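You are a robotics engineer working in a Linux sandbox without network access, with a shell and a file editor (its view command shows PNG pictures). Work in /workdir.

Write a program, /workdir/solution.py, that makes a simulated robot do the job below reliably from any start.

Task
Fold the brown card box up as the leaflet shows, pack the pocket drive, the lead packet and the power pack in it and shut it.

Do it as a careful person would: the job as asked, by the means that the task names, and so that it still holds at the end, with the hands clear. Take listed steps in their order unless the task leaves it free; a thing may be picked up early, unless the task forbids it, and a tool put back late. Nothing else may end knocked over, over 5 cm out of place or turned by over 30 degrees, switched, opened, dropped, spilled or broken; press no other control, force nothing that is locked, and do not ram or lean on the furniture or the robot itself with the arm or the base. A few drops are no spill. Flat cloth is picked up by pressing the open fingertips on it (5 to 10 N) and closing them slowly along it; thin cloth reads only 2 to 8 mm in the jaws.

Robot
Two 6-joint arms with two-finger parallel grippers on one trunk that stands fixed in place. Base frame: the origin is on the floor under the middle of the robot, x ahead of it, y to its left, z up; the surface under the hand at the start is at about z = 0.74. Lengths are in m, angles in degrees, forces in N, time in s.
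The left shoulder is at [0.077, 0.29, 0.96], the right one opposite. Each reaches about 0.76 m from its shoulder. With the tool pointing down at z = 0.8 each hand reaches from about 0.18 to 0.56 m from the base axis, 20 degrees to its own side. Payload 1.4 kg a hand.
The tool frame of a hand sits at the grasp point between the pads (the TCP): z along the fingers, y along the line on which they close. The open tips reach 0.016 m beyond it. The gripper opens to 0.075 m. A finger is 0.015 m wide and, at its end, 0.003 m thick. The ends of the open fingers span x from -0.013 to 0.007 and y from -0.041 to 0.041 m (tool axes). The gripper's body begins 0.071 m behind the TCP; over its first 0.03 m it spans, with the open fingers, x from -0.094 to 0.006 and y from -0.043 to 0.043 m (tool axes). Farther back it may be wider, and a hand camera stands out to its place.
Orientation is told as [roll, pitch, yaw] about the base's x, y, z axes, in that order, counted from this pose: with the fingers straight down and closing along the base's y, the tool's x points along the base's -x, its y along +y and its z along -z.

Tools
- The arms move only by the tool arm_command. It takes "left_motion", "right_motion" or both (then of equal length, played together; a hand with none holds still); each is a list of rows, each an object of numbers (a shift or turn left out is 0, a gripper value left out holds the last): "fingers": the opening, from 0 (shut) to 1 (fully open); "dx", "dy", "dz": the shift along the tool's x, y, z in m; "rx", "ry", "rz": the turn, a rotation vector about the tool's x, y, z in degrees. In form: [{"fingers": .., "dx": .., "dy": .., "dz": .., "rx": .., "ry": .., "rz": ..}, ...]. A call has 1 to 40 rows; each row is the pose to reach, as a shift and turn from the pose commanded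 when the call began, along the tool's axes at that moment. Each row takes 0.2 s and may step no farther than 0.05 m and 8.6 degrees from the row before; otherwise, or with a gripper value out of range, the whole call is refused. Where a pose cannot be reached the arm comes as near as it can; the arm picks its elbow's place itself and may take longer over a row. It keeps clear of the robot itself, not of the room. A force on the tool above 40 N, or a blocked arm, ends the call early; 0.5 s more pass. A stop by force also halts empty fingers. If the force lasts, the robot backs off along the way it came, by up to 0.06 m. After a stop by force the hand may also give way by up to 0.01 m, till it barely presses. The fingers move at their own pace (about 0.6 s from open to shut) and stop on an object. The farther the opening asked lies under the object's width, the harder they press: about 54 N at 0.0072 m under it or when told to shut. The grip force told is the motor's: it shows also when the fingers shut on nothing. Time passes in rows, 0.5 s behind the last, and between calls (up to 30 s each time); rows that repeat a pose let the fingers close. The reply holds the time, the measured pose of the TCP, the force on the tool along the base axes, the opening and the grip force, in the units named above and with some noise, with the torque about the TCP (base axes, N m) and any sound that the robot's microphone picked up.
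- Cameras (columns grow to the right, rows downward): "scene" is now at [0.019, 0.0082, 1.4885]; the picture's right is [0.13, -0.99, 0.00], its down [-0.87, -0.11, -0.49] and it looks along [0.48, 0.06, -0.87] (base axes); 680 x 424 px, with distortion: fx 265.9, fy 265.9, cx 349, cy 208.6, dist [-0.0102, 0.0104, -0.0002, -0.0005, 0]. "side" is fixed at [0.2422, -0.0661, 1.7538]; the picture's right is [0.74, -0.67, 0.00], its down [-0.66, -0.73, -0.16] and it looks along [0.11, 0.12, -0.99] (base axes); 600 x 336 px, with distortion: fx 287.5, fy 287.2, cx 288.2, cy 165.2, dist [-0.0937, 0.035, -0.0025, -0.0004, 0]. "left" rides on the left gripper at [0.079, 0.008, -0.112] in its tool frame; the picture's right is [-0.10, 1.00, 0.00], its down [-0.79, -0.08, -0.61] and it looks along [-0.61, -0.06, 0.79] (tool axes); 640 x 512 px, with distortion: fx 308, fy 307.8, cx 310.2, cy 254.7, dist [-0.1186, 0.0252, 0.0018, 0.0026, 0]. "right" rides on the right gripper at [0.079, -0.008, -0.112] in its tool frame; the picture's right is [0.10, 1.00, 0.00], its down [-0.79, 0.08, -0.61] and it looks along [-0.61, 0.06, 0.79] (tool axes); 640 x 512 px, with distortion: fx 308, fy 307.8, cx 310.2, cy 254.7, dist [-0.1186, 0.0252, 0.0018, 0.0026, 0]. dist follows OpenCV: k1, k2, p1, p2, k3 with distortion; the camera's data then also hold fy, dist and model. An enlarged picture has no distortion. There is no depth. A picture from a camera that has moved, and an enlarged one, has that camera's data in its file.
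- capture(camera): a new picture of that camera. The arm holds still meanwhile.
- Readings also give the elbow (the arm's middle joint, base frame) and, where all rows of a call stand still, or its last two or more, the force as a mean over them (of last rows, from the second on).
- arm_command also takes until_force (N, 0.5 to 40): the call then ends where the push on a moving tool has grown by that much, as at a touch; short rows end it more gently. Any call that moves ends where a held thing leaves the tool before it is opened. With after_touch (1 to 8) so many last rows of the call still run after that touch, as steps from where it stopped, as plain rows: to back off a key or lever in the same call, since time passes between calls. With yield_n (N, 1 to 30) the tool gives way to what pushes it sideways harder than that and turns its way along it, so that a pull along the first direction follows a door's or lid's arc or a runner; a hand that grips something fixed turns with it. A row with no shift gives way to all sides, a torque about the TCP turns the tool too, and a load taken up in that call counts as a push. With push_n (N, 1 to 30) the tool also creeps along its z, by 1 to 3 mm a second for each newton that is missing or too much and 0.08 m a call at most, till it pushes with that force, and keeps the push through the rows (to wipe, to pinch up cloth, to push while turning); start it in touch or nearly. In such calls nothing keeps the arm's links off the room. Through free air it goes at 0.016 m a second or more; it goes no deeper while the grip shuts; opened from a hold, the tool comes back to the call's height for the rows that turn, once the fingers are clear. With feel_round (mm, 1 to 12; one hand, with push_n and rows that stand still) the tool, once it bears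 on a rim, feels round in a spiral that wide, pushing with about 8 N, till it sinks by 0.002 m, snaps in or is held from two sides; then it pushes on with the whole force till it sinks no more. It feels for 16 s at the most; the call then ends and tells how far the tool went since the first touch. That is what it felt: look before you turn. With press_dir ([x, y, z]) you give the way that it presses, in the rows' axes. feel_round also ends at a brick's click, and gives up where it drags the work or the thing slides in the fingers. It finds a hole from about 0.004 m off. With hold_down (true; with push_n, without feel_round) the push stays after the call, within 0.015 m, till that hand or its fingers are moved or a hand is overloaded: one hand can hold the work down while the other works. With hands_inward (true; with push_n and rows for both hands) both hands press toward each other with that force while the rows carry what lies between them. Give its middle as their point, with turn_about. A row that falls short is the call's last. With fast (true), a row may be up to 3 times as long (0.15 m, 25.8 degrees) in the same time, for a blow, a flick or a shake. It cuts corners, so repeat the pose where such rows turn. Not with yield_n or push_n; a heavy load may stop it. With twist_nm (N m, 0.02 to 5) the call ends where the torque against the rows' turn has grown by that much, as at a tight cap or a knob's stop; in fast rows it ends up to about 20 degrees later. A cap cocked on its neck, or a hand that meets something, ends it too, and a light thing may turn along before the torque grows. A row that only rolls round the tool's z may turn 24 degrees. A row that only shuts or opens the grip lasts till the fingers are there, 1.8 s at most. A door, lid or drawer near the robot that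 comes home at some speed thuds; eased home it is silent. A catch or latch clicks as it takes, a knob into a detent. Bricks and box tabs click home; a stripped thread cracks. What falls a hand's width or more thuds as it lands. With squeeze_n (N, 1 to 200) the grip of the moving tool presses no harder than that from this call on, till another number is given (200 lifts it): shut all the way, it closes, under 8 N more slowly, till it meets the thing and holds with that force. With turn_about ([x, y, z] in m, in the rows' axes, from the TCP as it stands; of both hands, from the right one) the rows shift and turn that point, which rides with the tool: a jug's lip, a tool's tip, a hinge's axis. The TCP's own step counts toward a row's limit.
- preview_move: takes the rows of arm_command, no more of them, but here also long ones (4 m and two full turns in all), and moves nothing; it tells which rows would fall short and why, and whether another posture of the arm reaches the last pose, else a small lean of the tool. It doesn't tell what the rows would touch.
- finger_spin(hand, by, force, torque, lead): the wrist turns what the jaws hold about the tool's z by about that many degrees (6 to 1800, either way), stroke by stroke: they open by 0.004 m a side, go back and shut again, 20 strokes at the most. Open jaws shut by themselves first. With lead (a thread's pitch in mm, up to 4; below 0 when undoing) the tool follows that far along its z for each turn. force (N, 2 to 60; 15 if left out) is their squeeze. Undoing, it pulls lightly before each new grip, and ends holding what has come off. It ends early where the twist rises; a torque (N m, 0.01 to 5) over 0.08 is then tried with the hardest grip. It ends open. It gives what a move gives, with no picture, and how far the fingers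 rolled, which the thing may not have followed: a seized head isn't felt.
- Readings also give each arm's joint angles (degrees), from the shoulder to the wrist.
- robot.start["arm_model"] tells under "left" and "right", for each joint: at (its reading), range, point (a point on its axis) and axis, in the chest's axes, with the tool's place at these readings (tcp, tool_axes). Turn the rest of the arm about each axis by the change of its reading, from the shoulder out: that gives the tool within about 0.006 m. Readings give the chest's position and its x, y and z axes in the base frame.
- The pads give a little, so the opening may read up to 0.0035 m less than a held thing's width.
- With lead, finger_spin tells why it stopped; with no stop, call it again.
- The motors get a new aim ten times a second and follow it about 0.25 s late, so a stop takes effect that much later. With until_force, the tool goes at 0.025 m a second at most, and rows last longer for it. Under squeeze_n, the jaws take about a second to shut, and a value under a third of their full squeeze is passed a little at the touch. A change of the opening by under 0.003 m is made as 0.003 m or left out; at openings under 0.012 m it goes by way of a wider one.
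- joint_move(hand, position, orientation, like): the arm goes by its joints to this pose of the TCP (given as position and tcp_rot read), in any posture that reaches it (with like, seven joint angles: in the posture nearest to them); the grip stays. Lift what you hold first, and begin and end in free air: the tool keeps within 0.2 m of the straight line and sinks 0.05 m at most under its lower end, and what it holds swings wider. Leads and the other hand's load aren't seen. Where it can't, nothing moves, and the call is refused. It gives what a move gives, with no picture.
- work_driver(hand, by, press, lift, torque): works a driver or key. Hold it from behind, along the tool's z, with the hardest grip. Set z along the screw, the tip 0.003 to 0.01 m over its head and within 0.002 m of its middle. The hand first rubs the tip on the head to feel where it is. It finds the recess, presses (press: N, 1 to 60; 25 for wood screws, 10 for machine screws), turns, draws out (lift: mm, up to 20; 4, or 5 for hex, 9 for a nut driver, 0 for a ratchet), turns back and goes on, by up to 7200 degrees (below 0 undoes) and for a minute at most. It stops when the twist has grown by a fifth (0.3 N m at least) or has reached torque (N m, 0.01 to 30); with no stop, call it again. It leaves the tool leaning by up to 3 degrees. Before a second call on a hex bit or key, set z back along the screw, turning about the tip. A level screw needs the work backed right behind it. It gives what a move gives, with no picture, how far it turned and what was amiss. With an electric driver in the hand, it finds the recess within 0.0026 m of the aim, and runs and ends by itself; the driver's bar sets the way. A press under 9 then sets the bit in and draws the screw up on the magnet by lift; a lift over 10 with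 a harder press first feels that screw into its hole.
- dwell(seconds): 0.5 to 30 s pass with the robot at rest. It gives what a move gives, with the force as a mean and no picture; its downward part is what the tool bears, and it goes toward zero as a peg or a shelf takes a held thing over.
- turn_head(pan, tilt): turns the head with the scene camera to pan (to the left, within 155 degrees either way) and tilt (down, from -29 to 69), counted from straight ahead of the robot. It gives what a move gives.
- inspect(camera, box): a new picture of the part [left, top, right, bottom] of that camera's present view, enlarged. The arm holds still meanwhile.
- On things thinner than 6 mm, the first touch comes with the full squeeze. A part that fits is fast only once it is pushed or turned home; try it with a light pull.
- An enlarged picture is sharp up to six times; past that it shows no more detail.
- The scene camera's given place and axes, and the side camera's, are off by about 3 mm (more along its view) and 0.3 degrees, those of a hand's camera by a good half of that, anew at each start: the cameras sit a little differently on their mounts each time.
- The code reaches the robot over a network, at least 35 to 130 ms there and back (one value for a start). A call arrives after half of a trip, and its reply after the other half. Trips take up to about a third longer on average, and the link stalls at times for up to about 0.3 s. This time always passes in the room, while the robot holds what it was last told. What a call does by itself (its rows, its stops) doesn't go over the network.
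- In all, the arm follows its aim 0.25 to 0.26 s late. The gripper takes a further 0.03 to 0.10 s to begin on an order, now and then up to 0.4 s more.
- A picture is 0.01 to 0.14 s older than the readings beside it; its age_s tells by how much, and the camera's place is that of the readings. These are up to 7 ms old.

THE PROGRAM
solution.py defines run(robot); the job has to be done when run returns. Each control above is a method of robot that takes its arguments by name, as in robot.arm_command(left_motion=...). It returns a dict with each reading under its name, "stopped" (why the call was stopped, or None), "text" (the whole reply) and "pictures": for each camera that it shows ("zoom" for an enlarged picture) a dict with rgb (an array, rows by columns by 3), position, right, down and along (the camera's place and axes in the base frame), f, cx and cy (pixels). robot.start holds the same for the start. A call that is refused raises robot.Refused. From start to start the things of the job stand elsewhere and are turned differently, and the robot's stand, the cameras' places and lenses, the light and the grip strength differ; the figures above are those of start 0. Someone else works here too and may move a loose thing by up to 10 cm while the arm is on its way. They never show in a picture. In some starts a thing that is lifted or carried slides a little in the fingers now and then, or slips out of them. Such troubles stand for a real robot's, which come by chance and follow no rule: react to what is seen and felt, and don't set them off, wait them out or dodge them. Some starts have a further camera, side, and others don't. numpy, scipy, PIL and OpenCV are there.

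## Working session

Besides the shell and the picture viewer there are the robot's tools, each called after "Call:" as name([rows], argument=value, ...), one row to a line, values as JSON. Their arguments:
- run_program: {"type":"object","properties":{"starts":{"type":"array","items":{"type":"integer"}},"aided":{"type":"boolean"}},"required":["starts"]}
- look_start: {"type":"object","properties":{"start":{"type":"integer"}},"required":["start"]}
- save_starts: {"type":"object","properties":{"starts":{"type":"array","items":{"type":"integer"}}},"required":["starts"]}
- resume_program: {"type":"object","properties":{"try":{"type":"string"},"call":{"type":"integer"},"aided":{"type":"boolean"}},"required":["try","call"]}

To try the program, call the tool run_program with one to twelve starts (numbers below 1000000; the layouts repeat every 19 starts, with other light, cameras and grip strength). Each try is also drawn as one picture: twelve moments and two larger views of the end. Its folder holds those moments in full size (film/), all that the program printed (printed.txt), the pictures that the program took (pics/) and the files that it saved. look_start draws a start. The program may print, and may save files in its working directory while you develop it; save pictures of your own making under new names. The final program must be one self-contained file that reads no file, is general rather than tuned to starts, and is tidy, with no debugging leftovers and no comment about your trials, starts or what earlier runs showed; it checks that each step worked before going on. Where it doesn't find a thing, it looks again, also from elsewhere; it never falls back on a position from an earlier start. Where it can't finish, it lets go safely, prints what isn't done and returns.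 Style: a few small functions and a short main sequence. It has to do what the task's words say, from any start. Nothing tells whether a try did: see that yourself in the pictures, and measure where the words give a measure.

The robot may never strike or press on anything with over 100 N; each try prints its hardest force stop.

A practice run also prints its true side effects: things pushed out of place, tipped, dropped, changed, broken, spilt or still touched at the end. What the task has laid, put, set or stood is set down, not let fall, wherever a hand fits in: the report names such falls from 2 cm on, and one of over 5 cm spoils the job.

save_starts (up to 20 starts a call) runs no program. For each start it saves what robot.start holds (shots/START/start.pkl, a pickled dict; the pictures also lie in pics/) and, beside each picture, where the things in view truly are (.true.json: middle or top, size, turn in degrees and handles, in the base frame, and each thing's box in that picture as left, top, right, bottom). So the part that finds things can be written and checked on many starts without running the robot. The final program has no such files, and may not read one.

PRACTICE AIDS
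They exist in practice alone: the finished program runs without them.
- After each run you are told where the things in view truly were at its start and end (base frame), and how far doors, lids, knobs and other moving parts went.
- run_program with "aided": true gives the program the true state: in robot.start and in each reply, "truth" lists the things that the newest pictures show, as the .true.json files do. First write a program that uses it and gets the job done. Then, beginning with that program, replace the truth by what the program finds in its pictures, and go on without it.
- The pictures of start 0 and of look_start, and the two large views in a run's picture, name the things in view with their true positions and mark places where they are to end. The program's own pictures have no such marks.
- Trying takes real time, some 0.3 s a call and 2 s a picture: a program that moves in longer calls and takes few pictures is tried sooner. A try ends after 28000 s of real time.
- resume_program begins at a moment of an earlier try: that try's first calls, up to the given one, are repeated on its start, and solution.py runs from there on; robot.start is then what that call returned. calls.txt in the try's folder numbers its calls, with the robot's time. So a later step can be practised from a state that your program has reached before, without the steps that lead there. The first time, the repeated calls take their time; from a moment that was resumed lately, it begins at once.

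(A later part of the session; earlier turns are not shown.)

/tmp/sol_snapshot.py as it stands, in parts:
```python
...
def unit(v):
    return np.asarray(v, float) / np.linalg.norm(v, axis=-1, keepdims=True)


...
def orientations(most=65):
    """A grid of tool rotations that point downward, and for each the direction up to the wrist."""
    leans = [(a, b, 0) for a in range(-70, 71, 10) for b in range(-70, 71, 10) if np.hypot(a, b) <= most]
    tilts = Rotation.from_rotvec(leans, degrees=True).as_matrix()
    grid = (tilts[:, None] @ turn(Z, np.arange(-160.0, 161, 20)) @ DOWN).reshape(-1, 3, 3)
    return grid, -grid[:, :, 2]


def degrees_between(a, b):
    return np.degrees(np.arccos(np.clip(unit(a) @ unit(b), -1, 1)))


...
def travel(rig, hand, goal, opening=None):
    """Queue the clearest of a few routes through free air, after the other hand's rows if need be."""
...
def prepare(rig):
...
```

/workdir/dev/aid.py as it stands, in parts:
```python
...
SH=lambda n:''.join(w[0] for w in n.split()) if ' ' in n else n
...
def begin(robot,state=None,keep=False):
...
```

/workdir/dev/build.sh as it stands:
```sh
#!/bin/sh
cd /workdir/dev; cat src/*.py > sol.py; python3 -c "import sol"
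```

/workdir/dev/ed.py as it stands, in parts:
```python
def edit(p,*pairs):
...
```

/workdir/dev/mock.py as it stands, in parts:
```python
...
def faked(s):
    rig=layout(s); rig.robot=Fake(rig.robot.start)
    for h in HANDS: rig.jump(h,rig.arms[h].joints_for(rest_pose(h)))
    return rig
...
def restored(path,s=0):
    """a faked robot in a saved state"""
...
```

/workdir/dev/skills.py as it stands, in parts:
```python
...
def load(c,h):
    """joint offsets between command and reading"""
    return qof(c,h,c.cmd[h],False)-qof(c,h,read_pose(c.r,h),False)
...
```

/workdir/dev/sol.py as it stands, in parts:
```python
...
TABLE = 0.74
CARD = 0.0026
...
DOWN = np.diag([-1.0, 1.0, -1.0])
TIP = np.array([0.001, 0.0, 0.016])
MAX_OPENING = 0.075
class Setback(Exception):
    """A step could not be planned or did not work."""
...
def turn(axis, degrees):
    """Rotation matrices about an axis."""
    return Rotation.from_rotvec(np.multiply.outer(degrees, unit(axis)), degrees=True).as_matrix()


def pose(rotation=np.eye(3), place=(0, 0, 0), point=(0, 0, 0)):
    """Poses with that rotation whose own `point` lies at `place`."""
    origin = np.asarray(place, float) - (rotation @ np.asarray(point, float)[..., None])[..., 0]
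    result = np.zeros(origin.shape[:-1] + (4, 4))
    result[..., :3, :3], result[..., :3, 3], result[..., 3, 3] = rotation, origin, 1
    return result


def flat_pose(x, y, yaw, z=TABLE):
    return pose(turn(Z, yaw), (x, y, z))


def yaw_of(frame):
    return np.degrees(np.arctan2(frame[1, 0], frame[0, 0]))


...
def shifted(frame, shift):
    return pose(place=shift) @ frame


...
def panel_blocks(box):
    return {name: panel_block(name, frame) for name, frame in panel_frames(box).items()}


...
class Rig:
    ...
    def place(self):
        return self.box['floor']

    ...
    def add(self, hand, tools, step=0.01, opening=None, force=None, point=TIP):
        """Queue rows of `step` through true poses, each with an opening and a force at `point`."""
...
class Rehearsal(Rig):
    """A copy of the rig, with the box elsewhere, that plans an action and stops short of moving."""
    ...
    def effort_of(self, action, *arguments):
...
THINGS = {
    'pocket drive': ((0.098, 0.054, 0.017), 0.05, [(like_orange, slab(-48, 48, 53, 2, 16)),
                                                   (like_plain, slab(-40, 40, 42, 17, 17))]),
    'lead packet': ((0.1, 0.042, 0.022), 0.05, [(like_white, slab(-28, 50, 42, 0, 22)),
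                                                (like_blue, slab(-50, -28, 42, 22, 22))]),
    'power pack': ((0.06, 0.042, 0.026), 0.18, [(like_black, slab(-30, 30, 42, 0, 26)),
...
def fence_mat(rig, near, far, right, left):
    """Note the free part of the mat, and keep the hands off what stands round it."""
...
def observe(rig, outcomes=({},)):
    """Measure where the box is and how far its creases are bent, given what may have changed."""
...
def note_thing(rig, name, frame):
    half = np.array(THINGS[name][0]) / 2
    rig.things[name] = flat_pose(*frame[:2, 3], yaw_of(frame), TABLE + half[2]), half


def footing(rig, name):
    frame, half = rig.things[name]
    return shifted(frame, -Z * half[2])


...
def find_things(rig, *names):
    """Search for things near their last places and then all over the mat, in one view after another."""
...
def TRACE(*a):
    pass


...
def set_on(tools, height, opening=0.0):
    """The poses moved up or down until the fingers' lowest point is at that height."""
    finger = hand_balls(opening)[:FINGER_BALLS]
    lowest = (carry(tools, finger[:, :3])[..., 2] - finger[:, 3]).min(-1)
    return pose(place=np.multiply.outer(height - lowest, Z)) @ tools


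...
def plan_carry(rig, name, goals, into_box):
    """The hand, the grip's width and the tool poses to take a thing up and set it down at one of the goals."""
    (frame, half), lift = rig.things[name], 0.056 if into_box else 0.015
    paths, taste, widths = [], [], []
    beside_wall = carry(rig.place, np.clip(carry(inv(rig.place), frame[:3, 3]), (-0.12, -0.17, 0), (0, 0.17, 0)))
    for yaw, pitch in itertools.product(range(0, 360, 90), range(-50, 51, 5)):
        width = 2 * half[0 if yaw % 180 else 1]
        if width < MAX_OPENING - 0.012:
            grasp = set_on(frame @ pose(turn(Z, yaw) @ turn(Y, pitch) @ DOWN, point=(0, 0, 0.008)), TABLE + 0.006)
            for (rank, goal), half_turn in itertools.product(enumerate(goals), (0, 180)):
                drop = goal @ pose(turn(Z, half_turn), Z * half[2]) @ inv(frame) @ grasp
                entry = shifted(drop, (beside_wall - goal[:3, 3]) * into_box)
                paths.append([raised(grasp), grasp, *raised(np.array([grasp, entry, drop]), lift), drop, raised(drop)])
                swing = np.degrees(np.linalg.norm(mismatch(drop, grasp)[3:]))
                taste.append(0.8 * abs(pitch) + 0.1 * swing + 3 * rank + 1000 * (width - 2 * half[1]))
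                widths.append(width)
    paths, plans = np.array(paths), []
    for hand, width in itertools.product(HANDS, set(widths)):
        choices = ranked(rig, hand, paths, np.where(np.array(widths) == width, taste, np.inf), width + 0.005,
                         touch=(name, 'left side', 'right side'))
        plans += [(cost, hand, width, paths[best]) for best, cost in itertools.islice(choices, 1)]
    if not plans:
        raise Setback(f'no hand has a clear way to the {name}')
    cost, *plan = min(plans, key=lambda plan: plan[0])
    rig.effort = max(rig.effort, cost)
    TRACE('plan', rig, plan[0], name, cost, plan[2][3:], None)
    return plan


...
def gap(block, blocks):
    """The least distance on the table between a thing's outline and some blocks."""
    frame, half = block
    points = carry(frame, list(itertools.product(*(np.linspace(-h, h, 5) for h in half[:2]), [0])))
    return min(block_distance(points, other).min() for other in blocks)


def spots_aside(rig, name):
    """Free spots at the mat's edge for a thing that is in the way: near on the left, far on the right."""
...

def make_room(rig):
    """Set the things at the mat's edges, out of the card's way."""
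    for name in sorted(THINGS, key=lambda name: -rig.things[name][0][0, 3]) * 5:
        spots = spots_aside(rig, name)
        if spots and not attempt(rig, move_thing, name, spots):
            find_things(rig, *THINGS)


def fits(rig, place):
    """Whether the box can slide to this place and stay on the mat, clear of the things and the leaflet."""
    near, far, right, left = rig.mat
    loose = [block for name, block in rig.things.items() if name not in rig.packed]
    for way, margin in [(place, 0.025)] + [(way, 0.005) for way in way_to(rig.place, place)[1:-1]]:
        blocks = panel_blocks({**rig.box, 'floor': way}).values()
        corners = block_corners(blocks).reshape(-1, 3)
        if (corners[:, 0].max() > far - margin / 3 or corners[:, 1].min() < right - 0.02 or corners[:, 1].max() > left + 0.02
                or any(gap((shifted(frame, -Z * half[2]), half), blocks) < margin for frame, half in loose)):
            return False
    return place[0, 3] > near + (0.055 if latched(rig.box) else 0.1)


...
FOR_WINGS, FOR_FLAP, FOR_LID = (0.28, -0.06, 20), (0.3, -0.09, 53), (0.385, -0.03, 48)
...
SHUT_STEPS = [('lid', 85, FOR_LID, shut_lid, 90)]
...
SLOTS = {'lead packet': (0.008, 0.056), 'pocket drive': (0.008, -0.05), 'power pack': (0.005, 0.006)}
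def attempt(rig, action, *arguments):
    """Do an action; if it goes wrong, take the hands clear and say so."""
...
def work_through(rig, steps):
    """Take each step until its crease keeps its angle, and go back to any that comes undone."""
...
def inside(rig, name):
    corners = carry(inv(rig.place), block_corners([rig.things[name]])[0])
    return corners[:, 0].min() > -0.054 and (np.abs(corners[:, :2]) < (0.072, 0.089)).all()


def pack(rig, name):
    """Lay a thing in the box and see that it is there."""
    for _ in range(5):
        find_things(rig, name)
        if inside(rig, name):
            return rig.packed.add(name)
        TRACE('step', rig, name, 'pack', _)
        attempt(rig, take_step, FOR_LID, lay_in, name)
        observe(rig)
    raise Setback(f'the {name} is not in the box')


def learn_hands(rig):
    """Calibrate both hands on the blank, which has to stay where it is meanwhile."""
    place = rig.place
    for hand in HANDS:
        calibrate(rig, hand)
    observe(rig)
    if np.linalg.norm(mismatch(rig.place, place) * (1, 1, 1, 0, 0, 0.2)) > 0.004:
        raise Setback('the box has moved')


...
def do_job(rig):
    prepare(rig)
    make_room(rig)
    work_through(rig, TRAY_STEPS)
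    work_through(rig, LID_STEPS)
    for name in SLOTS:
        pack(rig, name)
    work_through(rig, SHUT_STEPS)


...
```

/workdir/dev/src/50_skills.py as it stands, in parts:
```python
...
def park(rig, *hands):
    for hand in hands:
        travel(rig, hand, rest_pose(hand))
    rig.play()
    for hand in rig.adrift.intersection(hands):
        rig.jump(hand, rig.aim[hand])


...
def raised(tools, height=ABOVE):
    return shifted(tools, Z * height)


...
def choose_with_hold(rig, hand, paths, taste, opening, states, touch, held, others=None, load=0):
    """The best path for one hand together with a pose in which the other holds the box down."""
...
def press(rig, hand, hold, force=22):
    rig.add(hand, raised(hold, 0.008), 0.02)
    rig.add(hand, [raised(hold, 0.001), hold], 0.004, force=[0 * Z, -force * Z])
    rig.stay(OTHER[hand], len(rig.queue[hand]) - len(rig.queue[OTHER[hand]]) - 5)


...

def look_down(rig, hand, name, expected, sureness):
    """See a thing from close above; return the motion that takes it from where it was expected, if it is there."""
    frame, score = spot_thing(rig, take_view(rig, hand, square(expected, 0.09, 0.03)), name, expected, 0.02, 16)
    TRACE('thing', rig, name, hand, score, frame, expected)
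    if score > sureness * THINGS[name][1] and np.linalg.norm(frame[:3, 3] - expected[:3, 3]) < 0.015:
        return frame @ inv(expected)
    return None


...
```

```bash
cd /workdir; for r in 068_start41 068_start43 068_start44 068_start45 074_start48 074_start51 074_start52 074_start53; do echo "== $r"; grep -n -B4 -A5 "has moved" runs/$r/log.txt | grep "thing\|STEP\|moved\|look" | cut -c1-90; done
```

```text
== 068_start41
24-  thing power pack scene 0.25 [334.9 145.5] 180
26-  look pd 0.26 [-3.6  0. ] -0
27-  look pd 0.04 [23.4 20.4] 10
28:Setback: the pocket drive has moved
29-  thing pocket drive scene 0.24 [ 414.6 -327.5] 124
30-  thing lead packet scene 0.29 [ 597.9 -344.5] -176
31-  thing power pack scene 0.25 [334.9 145.5] -0
33-  look pd 0.26 [1.4 0.3] -2
== 068_start43
17-  look pd 0.16 [-0.4 -1.4] 2
18-  look pd 0.01 [19.4 27.3] 8
19:Setback: the pocket drive has moved
20-  thing pocket drive scene 0.13 [ 388.6 -224.4] -28
21-  thing lead packet scene 0.28 [ 572.  -291.4] -178
22-  thing power pack scene 0.18 [432.8 196.6] 180
24-  look pp 0.17 [1. 1.] 0
== 068_start44
17-  look pd 0.25 [-0.7 -1.9] -0
18-  look pd 0.09 [-13.5 -19.6] -0
19:Setback: the pocket drive has moved
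20-  thing pocket drive scene 0.26 [ 293.9 -182.6] -70
21-  thing lead packet scene 0.41 [ 566.1 -192.6] 180
22-  thing power pack scene 0.10 [293.1 297.4] -178
23-  thing power pack scene 0.10 [292.9 297.4] -178
24-  thing power pack left 0.00 [283.1 221.4] 168
== 068_start45
17-  look pd 0.25 [-1.9 -1.1] 0
18-  look pd 0.01 [-13.3 -11. ] 0
19:Setback: the pocket drive has moved
20-  thing pocket drive scene 0.23 [ 477.2 -286.9] 88
21-  thing lead packet scene 0.22 [ 573.  -304.9] -2
22-  thing power pack scene 0.26 [298.  184.1] 180
24-  look pd 0.26 [-1. -1.] -2
== 074_start48
92-271 STEP lead packet pack 0 t=721
94-  look lp 0.51 [ 0. -1.] 0
95-  look lp 0.00 [-14.  16.] 2
96:Setback: the lead packet has moved
98-  thing lead packet True 0.54 [ 612.  -253.1] -178
99-282 STEP lead packet pack 1 t=733
101-  look lp 0.63 [ 1. -0.] 0
== 074_start51
17-  look pd 0.25 [-0.8  1.2] -2
18-  look pd 0.01 [-21.2  -0. ] -0
19:Setback: the pocket drive has moved
20-  thing pocket drive True 0.23 [ 467.6 -114.8] -80
21-  thing lead packet True 0.26 [ 571.  -139.8] -2
22-  thing power pack True 0.22 [447.3 344.2] 180
24-  look pp 0.37 [ 2. -4.] 0
== 074_start52
112-317 STEP pocket drive pack 0 t=812
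114-  look pd 0.26 [1. 1.] -2
115-  look pd 0.00 [-25.  23.] -2
116:Setback: the pocket drive has moved
118-  thing pocket drive True 0.26 [ 391.  -183.5] 0
119-328 STEP pocket drive pack 1 t=823
121-  look pd 0.25 [-3. -3.] 0
== 074_start53
13-  look lp 0.58 [-3.5 -0.6] 0
14-  look lp 0.00 [-3.9 18.5] -0
15:Setback: the lead packet has moved
16-  thing pocket drive True 0.20 [ 322.7 -133.4] 152
17-  thing lead packet True 0.43 [ 546.7 -120.4] 44
18-  thing power pack True 0.26 [292.6 340.6] 178
20-  look pd 0.23 [ 1.4 -0.4] 0
```

```bash
cd /workdir; python - <<'E'
import sys; sys.path.insert(0,'dev'); from ed import edit
edit('50_skills.py',("""    for yaw, pitch in itertools.product(range(0, 360, 90), range(-50, 51, 5)):
        width = 2 * half[0 if yaw % 180 else 1]
        if width < MAX_OPENING - 0.012:
            grasp = set_on(frame @ pose(turn(Z, yaw) @ turn(Y, pitch) @ DOWN, point=(0, 0, 0.008)), TABLE + 0.006)
""","""    for yaw, pitch, height in itertools.product(range(0, 360, 90), range(-50, 51, 5), (0.006, 0.012)):
        width = 2 * half[0 if yaw % 180 else 1]
        if width < MAX_OPENING - 0.012 and height < half[2]:
            grasp = set_on(frame @ pose(turn(Z, yaw) @ turn(Y, pitch) @ DOWN, point=(0, 0, 0.008)), TABLE + height)
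"""),("3 * rank + 1000 * (width - 2 * half[1]))","3 * rank + 1000 * (width - 2 * half[1]) + 25 * (height > 0.01))"))
edit('60_main.py',(('def pack(rig, name):','def learn_hands'),'''def pack(rig, name):
    """Lay a thing in the box and see that it is there; one that lies awkwardly is first set at the mat's edge."""
    for _ in range(6):
        find_things(rig, name)
        if inside(rig, name):
            return rig.packed.add(name)
        TRACE('step', rig, name, 'pack', _)
        awkward = (Rehearsal(rig, rig.place).effort_of(lay_in, name) > 70
                   and gap(rig.things[name], panel_blocks(rig.box).values()) > 0.01)
        spots = spots_aside(rig, name) if awkward else []
        if not (spots and attempt(rig, move_thing, name, spots)):
            attempt(rig, take_step, FOR_LID, lay_in, name)
        observe(rig)
    raise Setback(f'the {name} is not in the box')


'''))
E
sh dev/build.sh; tail -60 dev/src/60_main.py | head -30; cat > /tmp/g1.py <<'E'
import os; os.environ['OMP_NUM_THREADS']='1'
import sys; sys.path.insert(0,'/workdir/dev')
from mock import *
import sol,re
run,name=sys.argv[1],sys.argv[2]
n=re.search(rf'(\d+) STEP {name} pack 0',open(f'runs/{run}/log.txt').read())[1]
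rig=restored(f'runs/{run}/state_{n}.pkl',int(run[9:])); sol.TRACE=lambda *a:0
x0,y0=rig.things[name][0][:2,3]; print(name,x0,y0,rig.mat)
def c(goals,into):
    rig.effort=0
    if not goals: return ' = '
    try: h,w,p=plan_carry(rig,name,goals,into); return f'{rig.effort:3.0f}'
    except Setback: return ' - '
for yaw in (0,45,90,135):
    print('yaw',yaw)
    for dx in (0.1,0.05,-0.05,-0.075,-0.1):
        row=[]
        for dy in (0.09,0.045,0,-0.045,-0.09):
            note_thing(rig,name,flat_pose(x0+dx,y0+dy,yaw))
            if np.hypot(dx,dy)>0.111: row.append('       '); continue
            if gap(rig.things[name],[*panel_blocks(rig.box).values(),*(b for k,b in rig.things.items() if k!=name),rig.fixtures['leaflet']])<0.004: row.append('   x   '); continue
            d=c([rig.place@flat_pose(*SLOTS[name],0,CARD)],True)
            row.append(d+'/'+(c(spots_aside(rig,name),False) if d==' - ' or int(d)>70 else '   '))
        print(f'{x0+dx:.3f}',*row,flush=True)
E
python /tmp/g1.py 074_start54 'power pack'; python /tmp/g1.py 074_start48 'lead packet'; cat /tmp/r1.txt
```

```text
    """Lay a thing in the box and see that it is there; one that lies awkwardly is first set at the mat's edge."""
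    for _ in range(6):
        find_things(rig, name)
        if inside(rig, name):
            return rig.packed.add(name)
        TRACE('step', rig, name, 'pack', _)
        awkward = (Rehearsal(rig, rig.place).effort_of(lay_in, name) > 70
                   and gap(rig.things[name], panel_blocks(rig.box).values()) > 0.01)
        spots = spots_aside(rig, name) if awkward else []
        if not (spots and attempt(rig, move_thing, name, spots)):
            attempt(rig, take_step, FOR_LID, lay_in, name)
        observe(rig)
    raise Setback(f'the {name} is not in the box')


def learn_hands(rig):
    """Calibrate both hands on the blank, which has to stay where it is meanwhile."""
    place = rig.place
    for hand in HANDS:
        calibrate(rig, hand)
    observe(rig)
    if np.linalg.norm(mismatch(rig.place, place) * (1, 1, 1, 0, 0, 0.2)) > 0.004:
        raise Setback('the box has moved')


def prepare(rig):
    for hand in HANDS:
        rig.jump(hand, rig.arms[hand].joints_for(rest_pose(hand)))
    for _ in range(3):
        find_table(rig)
power pack 0.29337640435000906 0.29926254497950416 (np.float64(0.15087111038763823), np.float64(0.6444328781521282), np.float64(-0.19373745502049627), np.float64(0.30226254497950417))
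yaw 0
0.393          67/     24/     52/           
0.343  - / 47  67/     23/     23/     51/   
0.243  - / 55  75/ 37  32/     25/     23/   
0.218          - / 38  - / 14  - / 14        
0.193          - / 46  - / 21  - / 21        
yaw 45
0.393          47/     22/     37/           
0.343  47/     47/     18/     22/     35/   
0.243  47/     71/ 55  51/     51/     43/   
0.218          86/ 59  84/ 17  84/ 17        
0.193          - / -   - / -   - / -         
yaw 90
0.393          51/     22/    103/ 17        
0.343  - / 58  51/     22/     22/     76/ 30
0.243  - / 68  88/ 51  88/ =   88/ 11  88/  9
0.218         138/ 65 109/ 41 109/ 41        
0.193          - / 73  - / 48  - / 47        
yaw 135
0.393          71/ 33  27/     27/           
0.343  - / 33  71/ 33  27/     27/     28/   
0.243  - / 33  - / 37  59/     59/     59/   
0.218          - / 41  93/ 17  94/ 17        
0.193          - / -   - / -   - / -         
lead packet 0.576 -0.29714995333359934 (np.float64(0.22448047823305983), np.float64(0.7426987356121735), np.float64(-0.30014995333359923), np.float64(0.19585004666640124))
yaw 0
0.676          37/     37/     37/           
0.626  29/     29/     29/     29/     29/   
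0.526  13/       x       x       x     13/   
0.501            x       x       x           
0.476            x       x       x           
yaw 45
0.676          47/     55/     84/ -         
0.626  28/     28/     28/     32/     36/   
0.526   8/       x       x      9/      8/   
0.501            x       x       x           
0.476            x       x       x           
yaw 90
0.676          - / -   - / -   - / -         
0.626  - / -   - / -   - / -   - / -   - / - 
0.526  12/     12/     - / -   12/     12/   
0.501            x       x       x           
0.476            x       x       x           
yaw 135
0.676          95/ -   65/     56/           
0.626  49/     41/     37/     37/     37/   
0.526  17/     18/       x       x     17/   
0.501            x       x       x           
0.476            x       x       x           
074_start48 373 lid 0.91->0.91 flap 87->95(true 86) lw 91->109
074_start48 378 lid 0.85->0.86 flap 86->95(true 86) lw 91->106
074_start48 32 3.6s
```

```bash
cd /workdir; cat > /tmp/g2.py <<'E'
import os; os.environ['OMP_NUM_THREADS']='1'
import sys; sys.path.insert(0,'/workdir/dev')
from mock import *
import sol
mats=pickle.load(open('dev/mats.pkl','rb'))
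for s in range(19):
    rig=faked(s); sol.TRACE=lambda *a:0
    m=mats[s]; fence_mat(rig,*m)
    out=[]
    for name in THINGS:
        f0=rig.things[name][0].copy(); bad=tot=0; ex=[]
        for r,a in itertools.product((0.06,0.1),range(0,360,45)):
            f=shifted(f0,turn(Z,a)@X*r); note_thing(rig,name,f)
            if gap((footing(rig,name),rig.things[name][1]),[*panel_blocks(rig.box).values(),*(b for k,b in rig.things.items() if k!=name)])<0.004 or f[0,3]>m[1]-0.02 or f[0,3]<m[0]+0.0 or not m[2]-0.05<f[1,3]<m[3]+0.04: continue
            tot+=1; sp=spots_aside(rig,name)
            if sp:
                try: plan_carry(rig,name,sp,False)
                except Setback: bad+=1; ex.append(f'{f[0,3]:.2f},{f[1,3]:.2f}')
        note_thing(rig,name,f0)
        out.append(f'{SH(name)} {f0[0,3]:.2f},{f0[1,3]:.2f},{yaw_of(f0)%180:.0f} {bad}/{tot} {" ".join(ex)}')
    print(s,' | '.join(out),flush=True)
E
time python /tmp/g2.py; cat /tmp/r1.txt
```

```text
0 pd 0.37,-0.21,147 0/9  | lp 0.51,-0.22,63 0/8  | pp 0.32,0.23,129 0/4 
1 pd 0.29,-0.22,177 0/14  | lp 0.52,-0.22,115 1/10 0.62,-0.22 | pp 0.49,0.21,72 1/10 0.59,0.21
2 pd 0.46,-0.27,154 0/11  | lp 0.26,-0.27,24 1/10 0.16,-0.27 | pp 0.31,0.20,28 0/6 
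3 pd 0.37,-0.31,124 0/9  | lp 0.54,-0.32,2 0/8  | pp 0.54,0.11,79 4/10 0.60,0.11 0.58,0.16 0.64,0.11 0.61,0.18
4 pd 0.32,-0.25,142 0/13  | lp 0.54,-0.29,152 0/7  | pp 0.31,0.20,44 0/4 
5 pd 0.30,-0.25,151 0/10  | lp 0.49,-0.25,161 0/9  | pp 0.56,0.12,55 4/7 0.62,0.12 0.60,0.16 0.66,0.12 0.63,0.19
6 pd 0.27,-0.17,110 3/9 0.21,-0.17 0.17,-0.17 0.20,-0.24 | lp 0.57,-0.17,143 0/7  | pp 0.44,0.29,90 0/11 
7 pd 0.40,-0.26,87 0/9  | lp 0.60,-0.24,168 0/14  | pp 0.53,0.19,78 0/2 
8 pd 0.26,-0.16,73 4/5 0.20,-0.16 0.22,-0.20 0.16,-0.16 0.19,-0.23 | lp 0.39,-0.15,44 0/5  | pp 0.38,0.28,152 0/10 
9 pd 0.33,-0.32,27 0/9  | lp 0.47,-0.33,11 0/6  | pp 0.47,0.15,66 1/7 0.57,0.15
10 pd 0.45,-0.27,13 0/10  | lp 0.59,-0.27,115 3/8 0.65,-0.27 0.69,-0.27 0.66,-0.34 | pp 0.46,0.17,177 0/8 
11 pd 0.39,-0.26,155 0/7  | lp 0.59,-0.23,131 1/11 0.66,-0.16 | pp 0.33,0.15,16 0/10 
12 pd 0.26,-0.17,147 2/9 0.16,-0.17 0.19,-0.25 | lp 0.53,-0.12,143 0/9  | pp 0.42,0.26,178 0/7 
13 pd 0.43,-0.12,98 0/7  | lp 0.61,-0.09,159 1/10 0.71,-0.09 | pp 0.60,0.32,16 0/9 
14 pd 0.41,-0.21,89 0/6  | lp 0.56,-0.21,159 0/12  | pp 0.36,0.26,2 0/10 
15 pd 0.32,-0.13,153 0/4  | lp 0.47,-0.11,47 0/10  | pp 0.55,0.29,106 1/7 0.62,0.37
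16 pd 0.26,-0.16,8 1/9 0.16,-0.16 | lp 0.57,-0.16,1 0/10  | pp 0.41,0.30,83 0/8 
17 pd 0.23,-0.23,67 3/7 0.19,-0.19 0.17,-0.23 0.19,-0.28 | lp 0.50,-0.19,152 0/10  | pp 0.48,0.23,140 0/8 
18 pd 0.29,-0.27,51 1/7 0.19,-0.27 | lp 0.49,-0.29,172 0/6  | pp 0.52,0.18,22 0/13 
074_start48 373 lid 0.91->0.91 flap 87->95(true 86) lw 91->109
074_start48 378 lid 0.85->0.86 flap 86->95(true 86) lw 91->106
074_start48 32 3.6s
074_start49 368 lid 0.78->0.86 lid 96->90 flap 87->95(true 89) lbe 85->90 lw 95->107 rw 91->96
074_start49 373 lid 0.73->0.73 flap 86->97(true 86) lw 96->104
074_start49 32 3.7s
real	1m29.001s
user	1m27.486s
sys	0m0.811s
```

```bash
cd /workdir; python - <<'E'
import sys; sys.path.insert(0,'dev'); from ed import edit
edit('50_skills.py',("def look_down(rig","""def drag(rig, name, shift):
    \"\"\"Slide a thing over the table with the shut fingertips pressed on its top.\"\"\"
    (frame, half), (grid, up) = rig.things[name], orientations()
    hand = 'left' if frame[1, 3] > np.mean(rig.mat[2:]) else 'right'
    tools = set_on(pose(grid, frame[:3, 3] + 0.01 * unit(shift), TIP), TABLE + 2 * half[2])
    paths = np.stack([raised(tools, 0.04), tools, shifted(tools, shift), shifted(tools, shift + 0.04 * Z)], 1)
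    path = paths[choose_with_hold(rig, hand, paths, degrees_between(up, Z), 0, [rig.box] * 4, (name,), None, load=5)[0]]
    travel(rig, hand, path[0], 0)
    press(rig, hand, path[1], 5)
    rig.add(hand, path[[1, 2, 2]], 0.005, force=[2 * unit(shift) - 5 * Z] * 2 + [0 * Z])
    rig.add(hand, path[3], 0.015)
    note_thing(rig, name, shifted(frame, shift))
    park(rig, hand)


def look_down(rig"""))
E
sh dev/build.sh; cat > solution.py <<'E'
import os; os.environ['OMP_NUM_THREADS']='1'
import sys,contextlib; sys.path.insert(0,'/workdir/dev')
from aid import *
import aid
@logged
def run(robot):
    rig=begin(robot,keep=True)
    prepare(rig)
    for name in THINGS:
        x=rig.things[name][0][0,3]; sh=X*(0.06 if x<0.4 else -0.06)
        print(name,rig.things[name][0][:2,3]*1e3,sh*1e3)
        attempt(rig,drag,name,sh); find_things(rig,name)
E
echo ok
```

```text
ok
```

Call:
run_program(starts=[10,17], aided=true)

```text
start 10: the program ran to its end; ended at 105 s after 50 calls; force stops 0; side effects: none; picture: runs/077_start10/film.png
truly, at the start (base frame, m): brown card box middle [0.404, -0.036, 0.741], turned -99.0 degrees; pocket drive middle [0.446, -0.271, 0.748], turned 13.0 degrees; brown card box inside top [0.406, -0.036, 0.743], turned -99.0 degrees; lead packet middle [0.593, -0.271, 0.751], turned 115.0 degrees; power pack middle [0.457, 0.172, 0.753], turned 177.0 degrees; brown card box right front ear middle [0.289, -0.137, 0.741], turned to -0.0 degrees (shut 90.0, open 0.0); brown card box right side middle [0.386, -0.152, 0.741], turned to 0.0 degrees (shut 90.0, open 0.0); brown card box inner wall middle [0.261, -0.013, 0.741], turned to 0.0 degrees (shut 90.0, open 0.0); brown card box wall top middle [0.285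, -0.017, 0.741], turned to -0.0 degrees (shut 90.0, open 0.0); brown card box left front ear middle [0.326, 0.096, 0.741], turned to -0.0 degrees (shut 90.0, open 0.0); brown card box front wall middle [0.31, -0.021, 0.741], turned to -0.0 degrees (shut 90.0, open 0.0); brown card box right back ear middle [0.48, -0.167, 0.741], turned to 0.0 degrees (shut 90.0, open 0.0); brown card box left side middle [0.423, 0.081, 0.741], turned to 0.0 degrees (shut 90.0, open 0.0); brown card box back wall middle [0.499, -0.051, 0.741], turned to -0.0 degrees (shut 90.0, open 0.0); brown card box right lid wing middle [0.574, -0.172, 0.741], turned to 0.0 degrees (shut 90.0, open 0.0); blue usb plug middle [0.3, 0.278, 0.744], turned -90.0 degrees
truly, at the end (base frame, m): brown card box middle [0.404, -0.036, 0.741], turned -99.0 degrees; pocket drive middle [0.389, -0.27, 0.748], turned 13.0 degrees; brown card box inside top [0.406, -0.036, 0.743], turned -99.0 degrees; lead packet middle [0.535, -0.269, 0.751], turned 112.0 degrees; power pack middle [0.4, 0.174, 0.753], turned 177.0 degrees; blue usb plug middle [0.3, 0.278, 0.744], turned -90.0 degrees; red usb plug middle [0.3, 0.32, 0.744], turned -90.0 degrees; usb hub middle [0.373, 0.45, 0.764], turned -90.0 degrees; brown card box right front ear middle [0.289, -0.137, 0.741], turned to -0.0 degrees (shut 90.0, open 0.0); blue usb lead middle [0.455, 0.265, 0.743]; brown card box right side middle [0.386, -0.152, 0.741], turned to 0.0 degrees (shut 90.0, open 0.0); red usb lead middle [0.455, 0.307, 0.743]; brown card box left front ear middle [0.326, 0.096, 0.741], turned to -0.0 degrees (shut 90.0, open 0.0); brown card box right back ear middle [0.48, -0.167, 0.741], turned to 0.0 degrees (shut 90.0, open 0.0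); drive bank middle [0.512, 0.45, 0.785], turned -90.0 degrees; brown card box left side middle [0.423, 0.081, 0.741], turned to 0.0 degrees (shut 90.0, open 0.0)
truly, parts that move: brown card box right front ear turns from 90 (shut) to 0 (open) degrees: -0 at the start, -0 to -0 on the way, -0 at the end; brown card box right side turns from 90 (shut) to 0 (open) degrees: 0 at the start, 0 to 0 on the way, 0 at the end; brown card box inner wall turns from 90 (shut) to 0 (open) degrees: 0 at the start, 0 to 0 on the way, 0 at the end; brown card box wall top turns from 90 (shut) to 0 (open) degrees: -0 at the start, -0 to -0 on the way, -0 at the end; brown card box left front ear turns from 90 (shut) to 0 (open) degrees: -0 at the start, -0 to -0 on the way, -0 at the end; brown card box front wall turns from 90 (shut) to 0 (open) degrees: -0 at the start, -0 to -0 on the way, -0 at the end; brown card box right back ear turns from 90 (shut) to 0 (open) degrees: 0 at the start, 0 to 0 on the way, 0 at the end; brown card box left side turns from 90 (shut) to 0 (open) degrees: 0 at the start, 0 to 0 on the way, 0 at the end

start 17: the program ran to its end; ended at 104 s after 50 calls; force stops 0; side effects: none; picture: runs/077_start17/film.png
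truly, at the start (base frame, m): brown card box middle [0.342, 0.002, 0.741], turned -83.0 degrees; pocket drive middle [0.234, -0.234, 0.748], turned 67.0 degrees; brown card box inside top [0.343, 0.003, 0.743], turned -83.0 degrees; lead packet middle [0.496, -0.188, 0.751], turned -28.0 degrees; power pack middle [0.485, 0.23, 0.753], turned 140.0 degrees; brown card box right side middle [0.356, -0.115, 0.741], turned to 0.0 degrees (shut 90.0, open 0.0); brown card box right back ear middle [0.45, -0.103, 0.741], turned to 0.0 degrees (shut 90.0, open 0.0); brown card box right front ear middle [0.258, -0.126, 0.741], turned to -0.0 degrees (shut 90.0, open 0.0); brown card box left front ear middle [0.231, 0.108, 0.741], turned to -0.0 degrees (shut 90.0, open 0.0); brown card box front wall middle [0.247, -0.009, 0.741], turned to -0.0 degrees (shut 90.0, open 0.0); brown card box back wall middle [0.437, 0.014, 0.741], turned to -0.0 degrees (shut 90.0, open 0.0); brown card box left side middle [0.328, 0.12, 0.741], turned to 0.0 degrees (shut 90.0, open 0.0); brown card box right lid wing middle [0.542, -0.083, 0.741], turned to 0.0 degrees (shut 90.0, open 0.0); brown card box wall top middle [0.222, -0.012, 0.741], turned to -0.0 degrees (shut 90.0, open 0.0); brown card box inner wall middle [0.198, -0.015, 0.741], turned to 0.0 degrees (shut 90.0, open 0.0); brown card box left back ear middle [0.422, 0.131, 0.741], turned to 0.0 degrees (shut 90.0, open 0.0)
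truly, at the end (base frame, m): brown card box middle [0.342, 0.002, 0.741], turned -83.0 degrees; pocket drive middle [0.234, -0.234, 0.748], turned 67.0 degrees; brown card box inside top [0.343, 0.003, 0.743], turned -83.0 degrees; lead packet middle [0.44, -0.188, 0.751], turned -28.0 degrees; power pack middle [0.422, 0.235, 0.753], turned 141.0 degrees; blue usb lead middle [0.355, 0.315, 0.743]; red usb lead middle [0.355, 0.357, 0.743]; blue usb plug middle [0.2, 0.328, 0.744], turned -90.0 degrees; red usb plug middle [0.2, 0.37, 0.744], turned -90.0 degrees; brown card box right front ear middle [0.258, -0.126, 0.741], turned to -0.0 degrees (shut 90.0, open 0.0); brown card box left side middle [0.328, 0.12, 0.741], turned to 0.0 degrees (shut 90.0, open 0.0); brown card box right side middle [0.356, -0.115, 0.741], turned to 0.0 degrees (shut 90.0, open 0.0); brown card box left front ear middle [0.231, 0.108, 0.741], turned to -0.0 degrees (shut 90.0, open 0.0); usb hub middle [0.273, 0.5, 0.764], turned -90.0 degrees; brown card box left back ear middle [0.422, 0.131, 0.741], turned to 0.0 degrees (shut 90.0, open 0.0); drive bank middle [0.412, 0.5, 0.785], turned -90.0 degrees
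truly, parts that move: brown card box right side turns from 90 (shut) to 0 (open) degrees: 0 at the start, 0 to 0 on the way, 0 at the end; brown card box right back ear turns from 90 (shut) to 0 (open) degrees: 0 at the start, 0 to 0 on the way, 0 at the end; brown card box right front ear turns from 90 (shut) to 0 (open) degrees: -0 at the start, -0 to -0 on the way, -0 at the end; brown card box left front ear turns from 90 (shut) to 0 (open) degrees: -0 at the start, -0 to -0 on the way, -0 at the end; brown card box front wall turns from 90 (shut) to 0 (open) degrees: -0 at the start, -0 to -0 on the way, -0 at the end; brown card box back wall turns from 90 (shut) to 0 (open) degrees: -0 at the start, -0 to -0 on the way, -0 at the end; brown card box left side turns from 90 (shut) to 0 (open) degrees: 0 at the start, 0 to 0 on the way, 0 at the end; brown card box right lid wing turns from 90 (shut) to 0 (open) degrees: 0 at the start, 0 to 0 on the way, 0 at the end
```

```bash
cd /workdir; for s in 10 17; do tail -14 runs/077_start$s/log.txt | cut -c1-200; done; cat /tmp/r1.txt
```

```text
  thing lead packet True 0.31 [ 591.9 -268.9] 114
  thing power pack True 0.29 [455.9 169.1] 180
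misfits [1.4 0.7 1.  0.5 0.5 1.1 0.4 0.5]
misfits [1.2 0.5 0.6 1.  1.1 0.9 1.5 0.7]
41 SEEN 1.00  at [402.1 -36.5] -9.2
pocket drive [ 442.9 -269.9] [-60.  -0.  -0.]
  plan r pd 0 up 0,0 cam 1,100 tip 8,-235,16 | False
  thing pocket drive True 0.23 [ 385.9 -268.9] -166
lead packet [ 591.9 -268.9] [-60.  -0.  -0.]
  plan r lp 10 up -17,-3 cam 1,100 tip 155,-210,22 | False
  thing lead packet True 0.32 [ 533.9 -267.9] 112
power pack [455.9 169.1] [-60.  -0.  -0.]
  plan l pp 0 up 0,0 cam 36,93 tip -49,200,25 | False
  thing power pack True 0.32 [398.9 171.1] -2
  thing lead packet True 0.46 [ 497.7 -187.5] -28
  thing power pack True 0.35 [485.7 228.5] -40
misfits [1.  0.9 0.8 1.1 0.7 1.3 0.7 1. ]
misfits [1.1 0.9 0.5 1.1 0.6 0.9 0.6 0.9]
41 SEEN 0.99  at [341.7   2.6] 6.7
pocket drive [ 233.7 -232.5] [60.  0.  0.]
  plan r pd 0 up 0,0 cam -40,92 tip -65,-229,17 | False
  thing pocket drive True 0.21 [ 233.7 -232.5] -114
lead packet [ 497.7 -187.5] [-60.  -0.  -0.]
  plan r lp 0 up 0,0 cam -6,100 tip 63,-199,22 | False
  thing lead packet True 0.50 [ 441.7 -187.5] -28
power pack [485.7 228.5] [-60.  -0.  -0.]
  plan l pp 0 up 0,0 cam 29,96 tip 100,216,26 | False
  thing power pack True 0.37 [422.7 233.5] -38
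074_start48 373 lid 0.91->0.91 flap 87->95(true 86) lw 91->109
074_start48 378 lid 0.85->0.86 flap 86->95(true 86) lw 91->106
074_start48 32 3.6s
074_start49 368 lid 0.78->0.86 lid 96->90 flap 87->95(true 89) lbe 85->90 lw 95->107 rw 91->96
074_start49 373 lid 0.73->0.73 flap 86->97(true 86) lw 96->104
074_start49 32 3.7s
074_start50 273 flap 0.71->0.79 bw 3->7 lid 10->1 flap 107->68(true 70)
074_start50 278 None 0.83->0.86 flap 118->65
074_start50 288 back wall 0.77->0.83 flap 114->67
074_start50 293 None 0.79->0.82 flap 99->66(true 70)
074_start50 302 back wall 0.79->0.82 flap 88->70(true 70)
074_start50 317 None 0.68->0.72 flap 89->69
074_start50 325 None 0.79->0.83 flap 88->69(true 70)
074_start50 341 None 0.67->0.72 flap 88->69
074_start50 349 None 0.78->0.83 flap 88->69(true 70)
074_start50 373 None 0.79->0.84 flap 88->69(true 70)
074_start50 394 lid 0.90->0.90 flap 87->98(true 87)
074_start50 399 lid 0.82->0.82 flap 86->98(true 86) rw 88->98
074_start50 34 3.4s
074_start51 387 lid 0.89->0.89 flap 87->100
074_start51 392 lid 0.79->0.83 flap 86->97
074_start51 31 3.3s
```

```bash
cd /workdir; python - <<'E'
import sys; sys.path.insert(0,'dev'); from ed import edit
edit('50_skills.py',("TIP), TABLE + 2 * half[2])\n    paths = np.stack([raised(tools, 0.04), tools, shifted","TIP), TABLE + 2 * half[2] - 0.003)\n    paths = np.stack([raised(tools, 0.04), tools, shifted"))
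edit('60_main.py',(('def pack(rig, name):','def learn_hands'),'''def pack(rig, name):
    """Lay a thing in the box and see that it is there."""
    for _ in range(6):
        find_things(rig, name)
        if inside(rig, name):
            return rig.packed.add(name)
        TRACE('step', rig, name, 'pack', _)
        if not dragged_nearer(rig, name, lay_in):
            attempt(rig, take_step, FOR_LID, lay_in, name)
        observe(rig)
    raise Setback(f'the {name} is not in the box')


'''),
(('def make_room(rig):','def fits('),'''def dragged_nearer(rig, name, action, *arguments):
    """Drag a thing toward the hands' best reach if an action is hard to do where it lies; say whether that was done."""
    middle = rig.things[name][0][:3, 3]
    shift = np.clip(middle, (0.3, rig.mat[2], 0), (0.5, rig.mat[3], 1)) - middle
    length = np.linalg.norm(shift)
    return (length > 0.01 and Rehearsal(rig, rig.place).effort_of(action, name, *arguments) > 70
            and attempt(rig, drag, name, shift * min(1, 0.06 / length)))


def make_room(rig):
    """Set the things at the mat's edges, out of the card's way."""
    for name in sorted(THINGS, key=lambda name: -rig.things[name][0][0, 3]) * 5:
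        spots = spots_aside(rig, name)
        if spots and (dragged_nearer(rig, name, move_thing, spots) or not attempt(rig, move_thing, name, spots)):
            find_things(rig, *THINGS)
    observe(rig)


'''),
("""    work_through(rig, SHUT_STEPS)
""","""    work_through(rig, SHUT_STEPS)
"""))
E
sh dev/build.sh; cat > /tmp/g2.py <<'E'
import os; os.environ['OMP_NUM_THREADS']='1'
import sys; sys.path.insert(0,'/workdir/dev')
from mock import *
import sol
mats=pickle.load(open('dev/mats.pkl','rb'))
for s in range(19):
    rig=faked(s); sol.TRACE=lambda *a:0
    m=mats[s]; fence_mat(rig,*m)
    out=[]
    for name in THINGS:
        f0=rig.things[name][0].copy(); bad=tot=dr=0; ex=[]
        sp=spots_aside(rig,name); e0=Rehearsal(rig,rig.place).effort_of(move_thing,name,sp) if sp else 0
        for r,a in itertools.product((0.06,0.1),range(0,360,45)):
            f=shifted(f0,turn(Z,a)@X*r); note_thing(rig,name,f)
            if gap((footing(rig,name),rig.things[name][1]),[*panel_blocks(rig.box).values(),*(b for k,b in rig.things.items() if k!=name)])<0.004 or f[0,3]>m[1]-0.02 or f[0,3]<m[0]+0.0 or not m[2]-0.05<f[1,3]<m[3]+0.04: continue
            tot+=1
            for _ in range(3):
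                sp=spots_aside(rig,name)
                with contextlib.redirect_stdout(None):
                    if not (sp and dragged_nearer(rig,name,move_thing,sp)): break
                dr+=1
            sp=spots_aside(rig,name)
            if sp:
                try: plan_carry(rig,name,sp,False)
                except Setback: bad+=1; ex.append(f'{f[0,3]:.2f},{f[1,3]:.2f}')
        note_thing(rig,name,f0)
        out.append(f'{SH(name)} e={e0:.0f} drags {dr} {bad}/{tot} {" ".join(ex)}')
    print(s,' | '.join(out),flush=True)
E
time python /tmp/g2.py; tail -n +23 /tmp/r1.txt
```

```text
0 pd e=3 drags 0 0/9  | lp e=18 drags 0 0/8  | pp e=0 drags 0 0/4 
1 pd e=3 drags 0 0/14  | lp e=18 drags 1 0/10  | pp e=10 drags 2 0/10 
2 pd e=15 drags 0 0/11  | lp e=0 drags 1 0/10  | pp e=0 drags 0 0/6 
3 pd e=6 drags 0 0/9  | lp e=20 drags 0 0/8  | pp e=25 drags 6 0/10 
4 pd e=4 drags 0 0/13  | lp e=15 drags 0 0/7  | pp e=4 drags 0 0/4 
5 pd e=3 drags 0 0/10  | lp e=14 drags 0 0/9  | pp e=70 drags 7 0/7 
6 pd e=7 drags 3 0/9  | lp e=24 drags 0 0/7  | pp e=9 drags 0 0/11 
7 pd e=9 drags 0 0/9  | lp e=21 drags 0 0/14  | pp e=15 drags 0 0/2 
8 pd e=7 drags 5 0/5  | lp e=20 drags 0 0/5  | pp e=3 drags 0 0/10 
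9 pd e=0 drags 0 0/9  | lp e=13 drags 0 0/6  | pp e=7 drags 1 0/7 
10 pd e=1 drags 0 0/10  | lp e=39 drags 5 0/8  | pp e=0 drags 0 0/8 
11 pd e=2 drags 0 0/7  | lp e=29 drags 4 0/11  | pp e=2 drags 0 0/10 
12 pd e=8 drags 2 0/9  | lp e=20 drags 0 0/9  | pp e=0 drags 0 0/7 
13 pd e=8 drags 0 0/7  | lp e=36 drags 4 0/10  | pp e=40 drags 1 0/9 
14 pd e=9 drags 0 0/6  | lp e=14 drags 0 0/12  | pp e=0 drags 0 0/10 
15 pd e=0 drags 0 0/4  | lp e=21 drags 0 0/10  | pp e=19 drags 2 0/7 
16 pd e=12 drags 1 0/9  | lp e=16 drags 0 0/10  | pp e=8 drags 0 0/8 
17 pd e=11 drags 3 0/7  | lp e=15 drags 0 0/10  | pp e=4 drags 0 0/8 
18 pd e=5 drags 1 0/7  | lp e=13 drags 0 0/6  | pp e=12 drags 0 0/13 
074_start52 366 None 0.65->0.65 rw 86->90
074_start52 395 lid 0.77->0.87 lid 98->91 flap 87->94(true 89) lbe 83->87(true 89) lw 98->105 rbe 82->85
074_start52 400 lid 0.78->0.79 flap 87->95(true 86) lw 99->104 rw 89->100
074_start52 34 3.3s
074_start53 384 lid 0.92->0.92 flap 87->100 rw 86->105
074_start53 389 lid 0.85->0.85 flap 86->99 lw 104->100(true 93)
074_start53 33 3.4s
real	2m41.066s
user	2m39.736s
sys	0m0.596s
```

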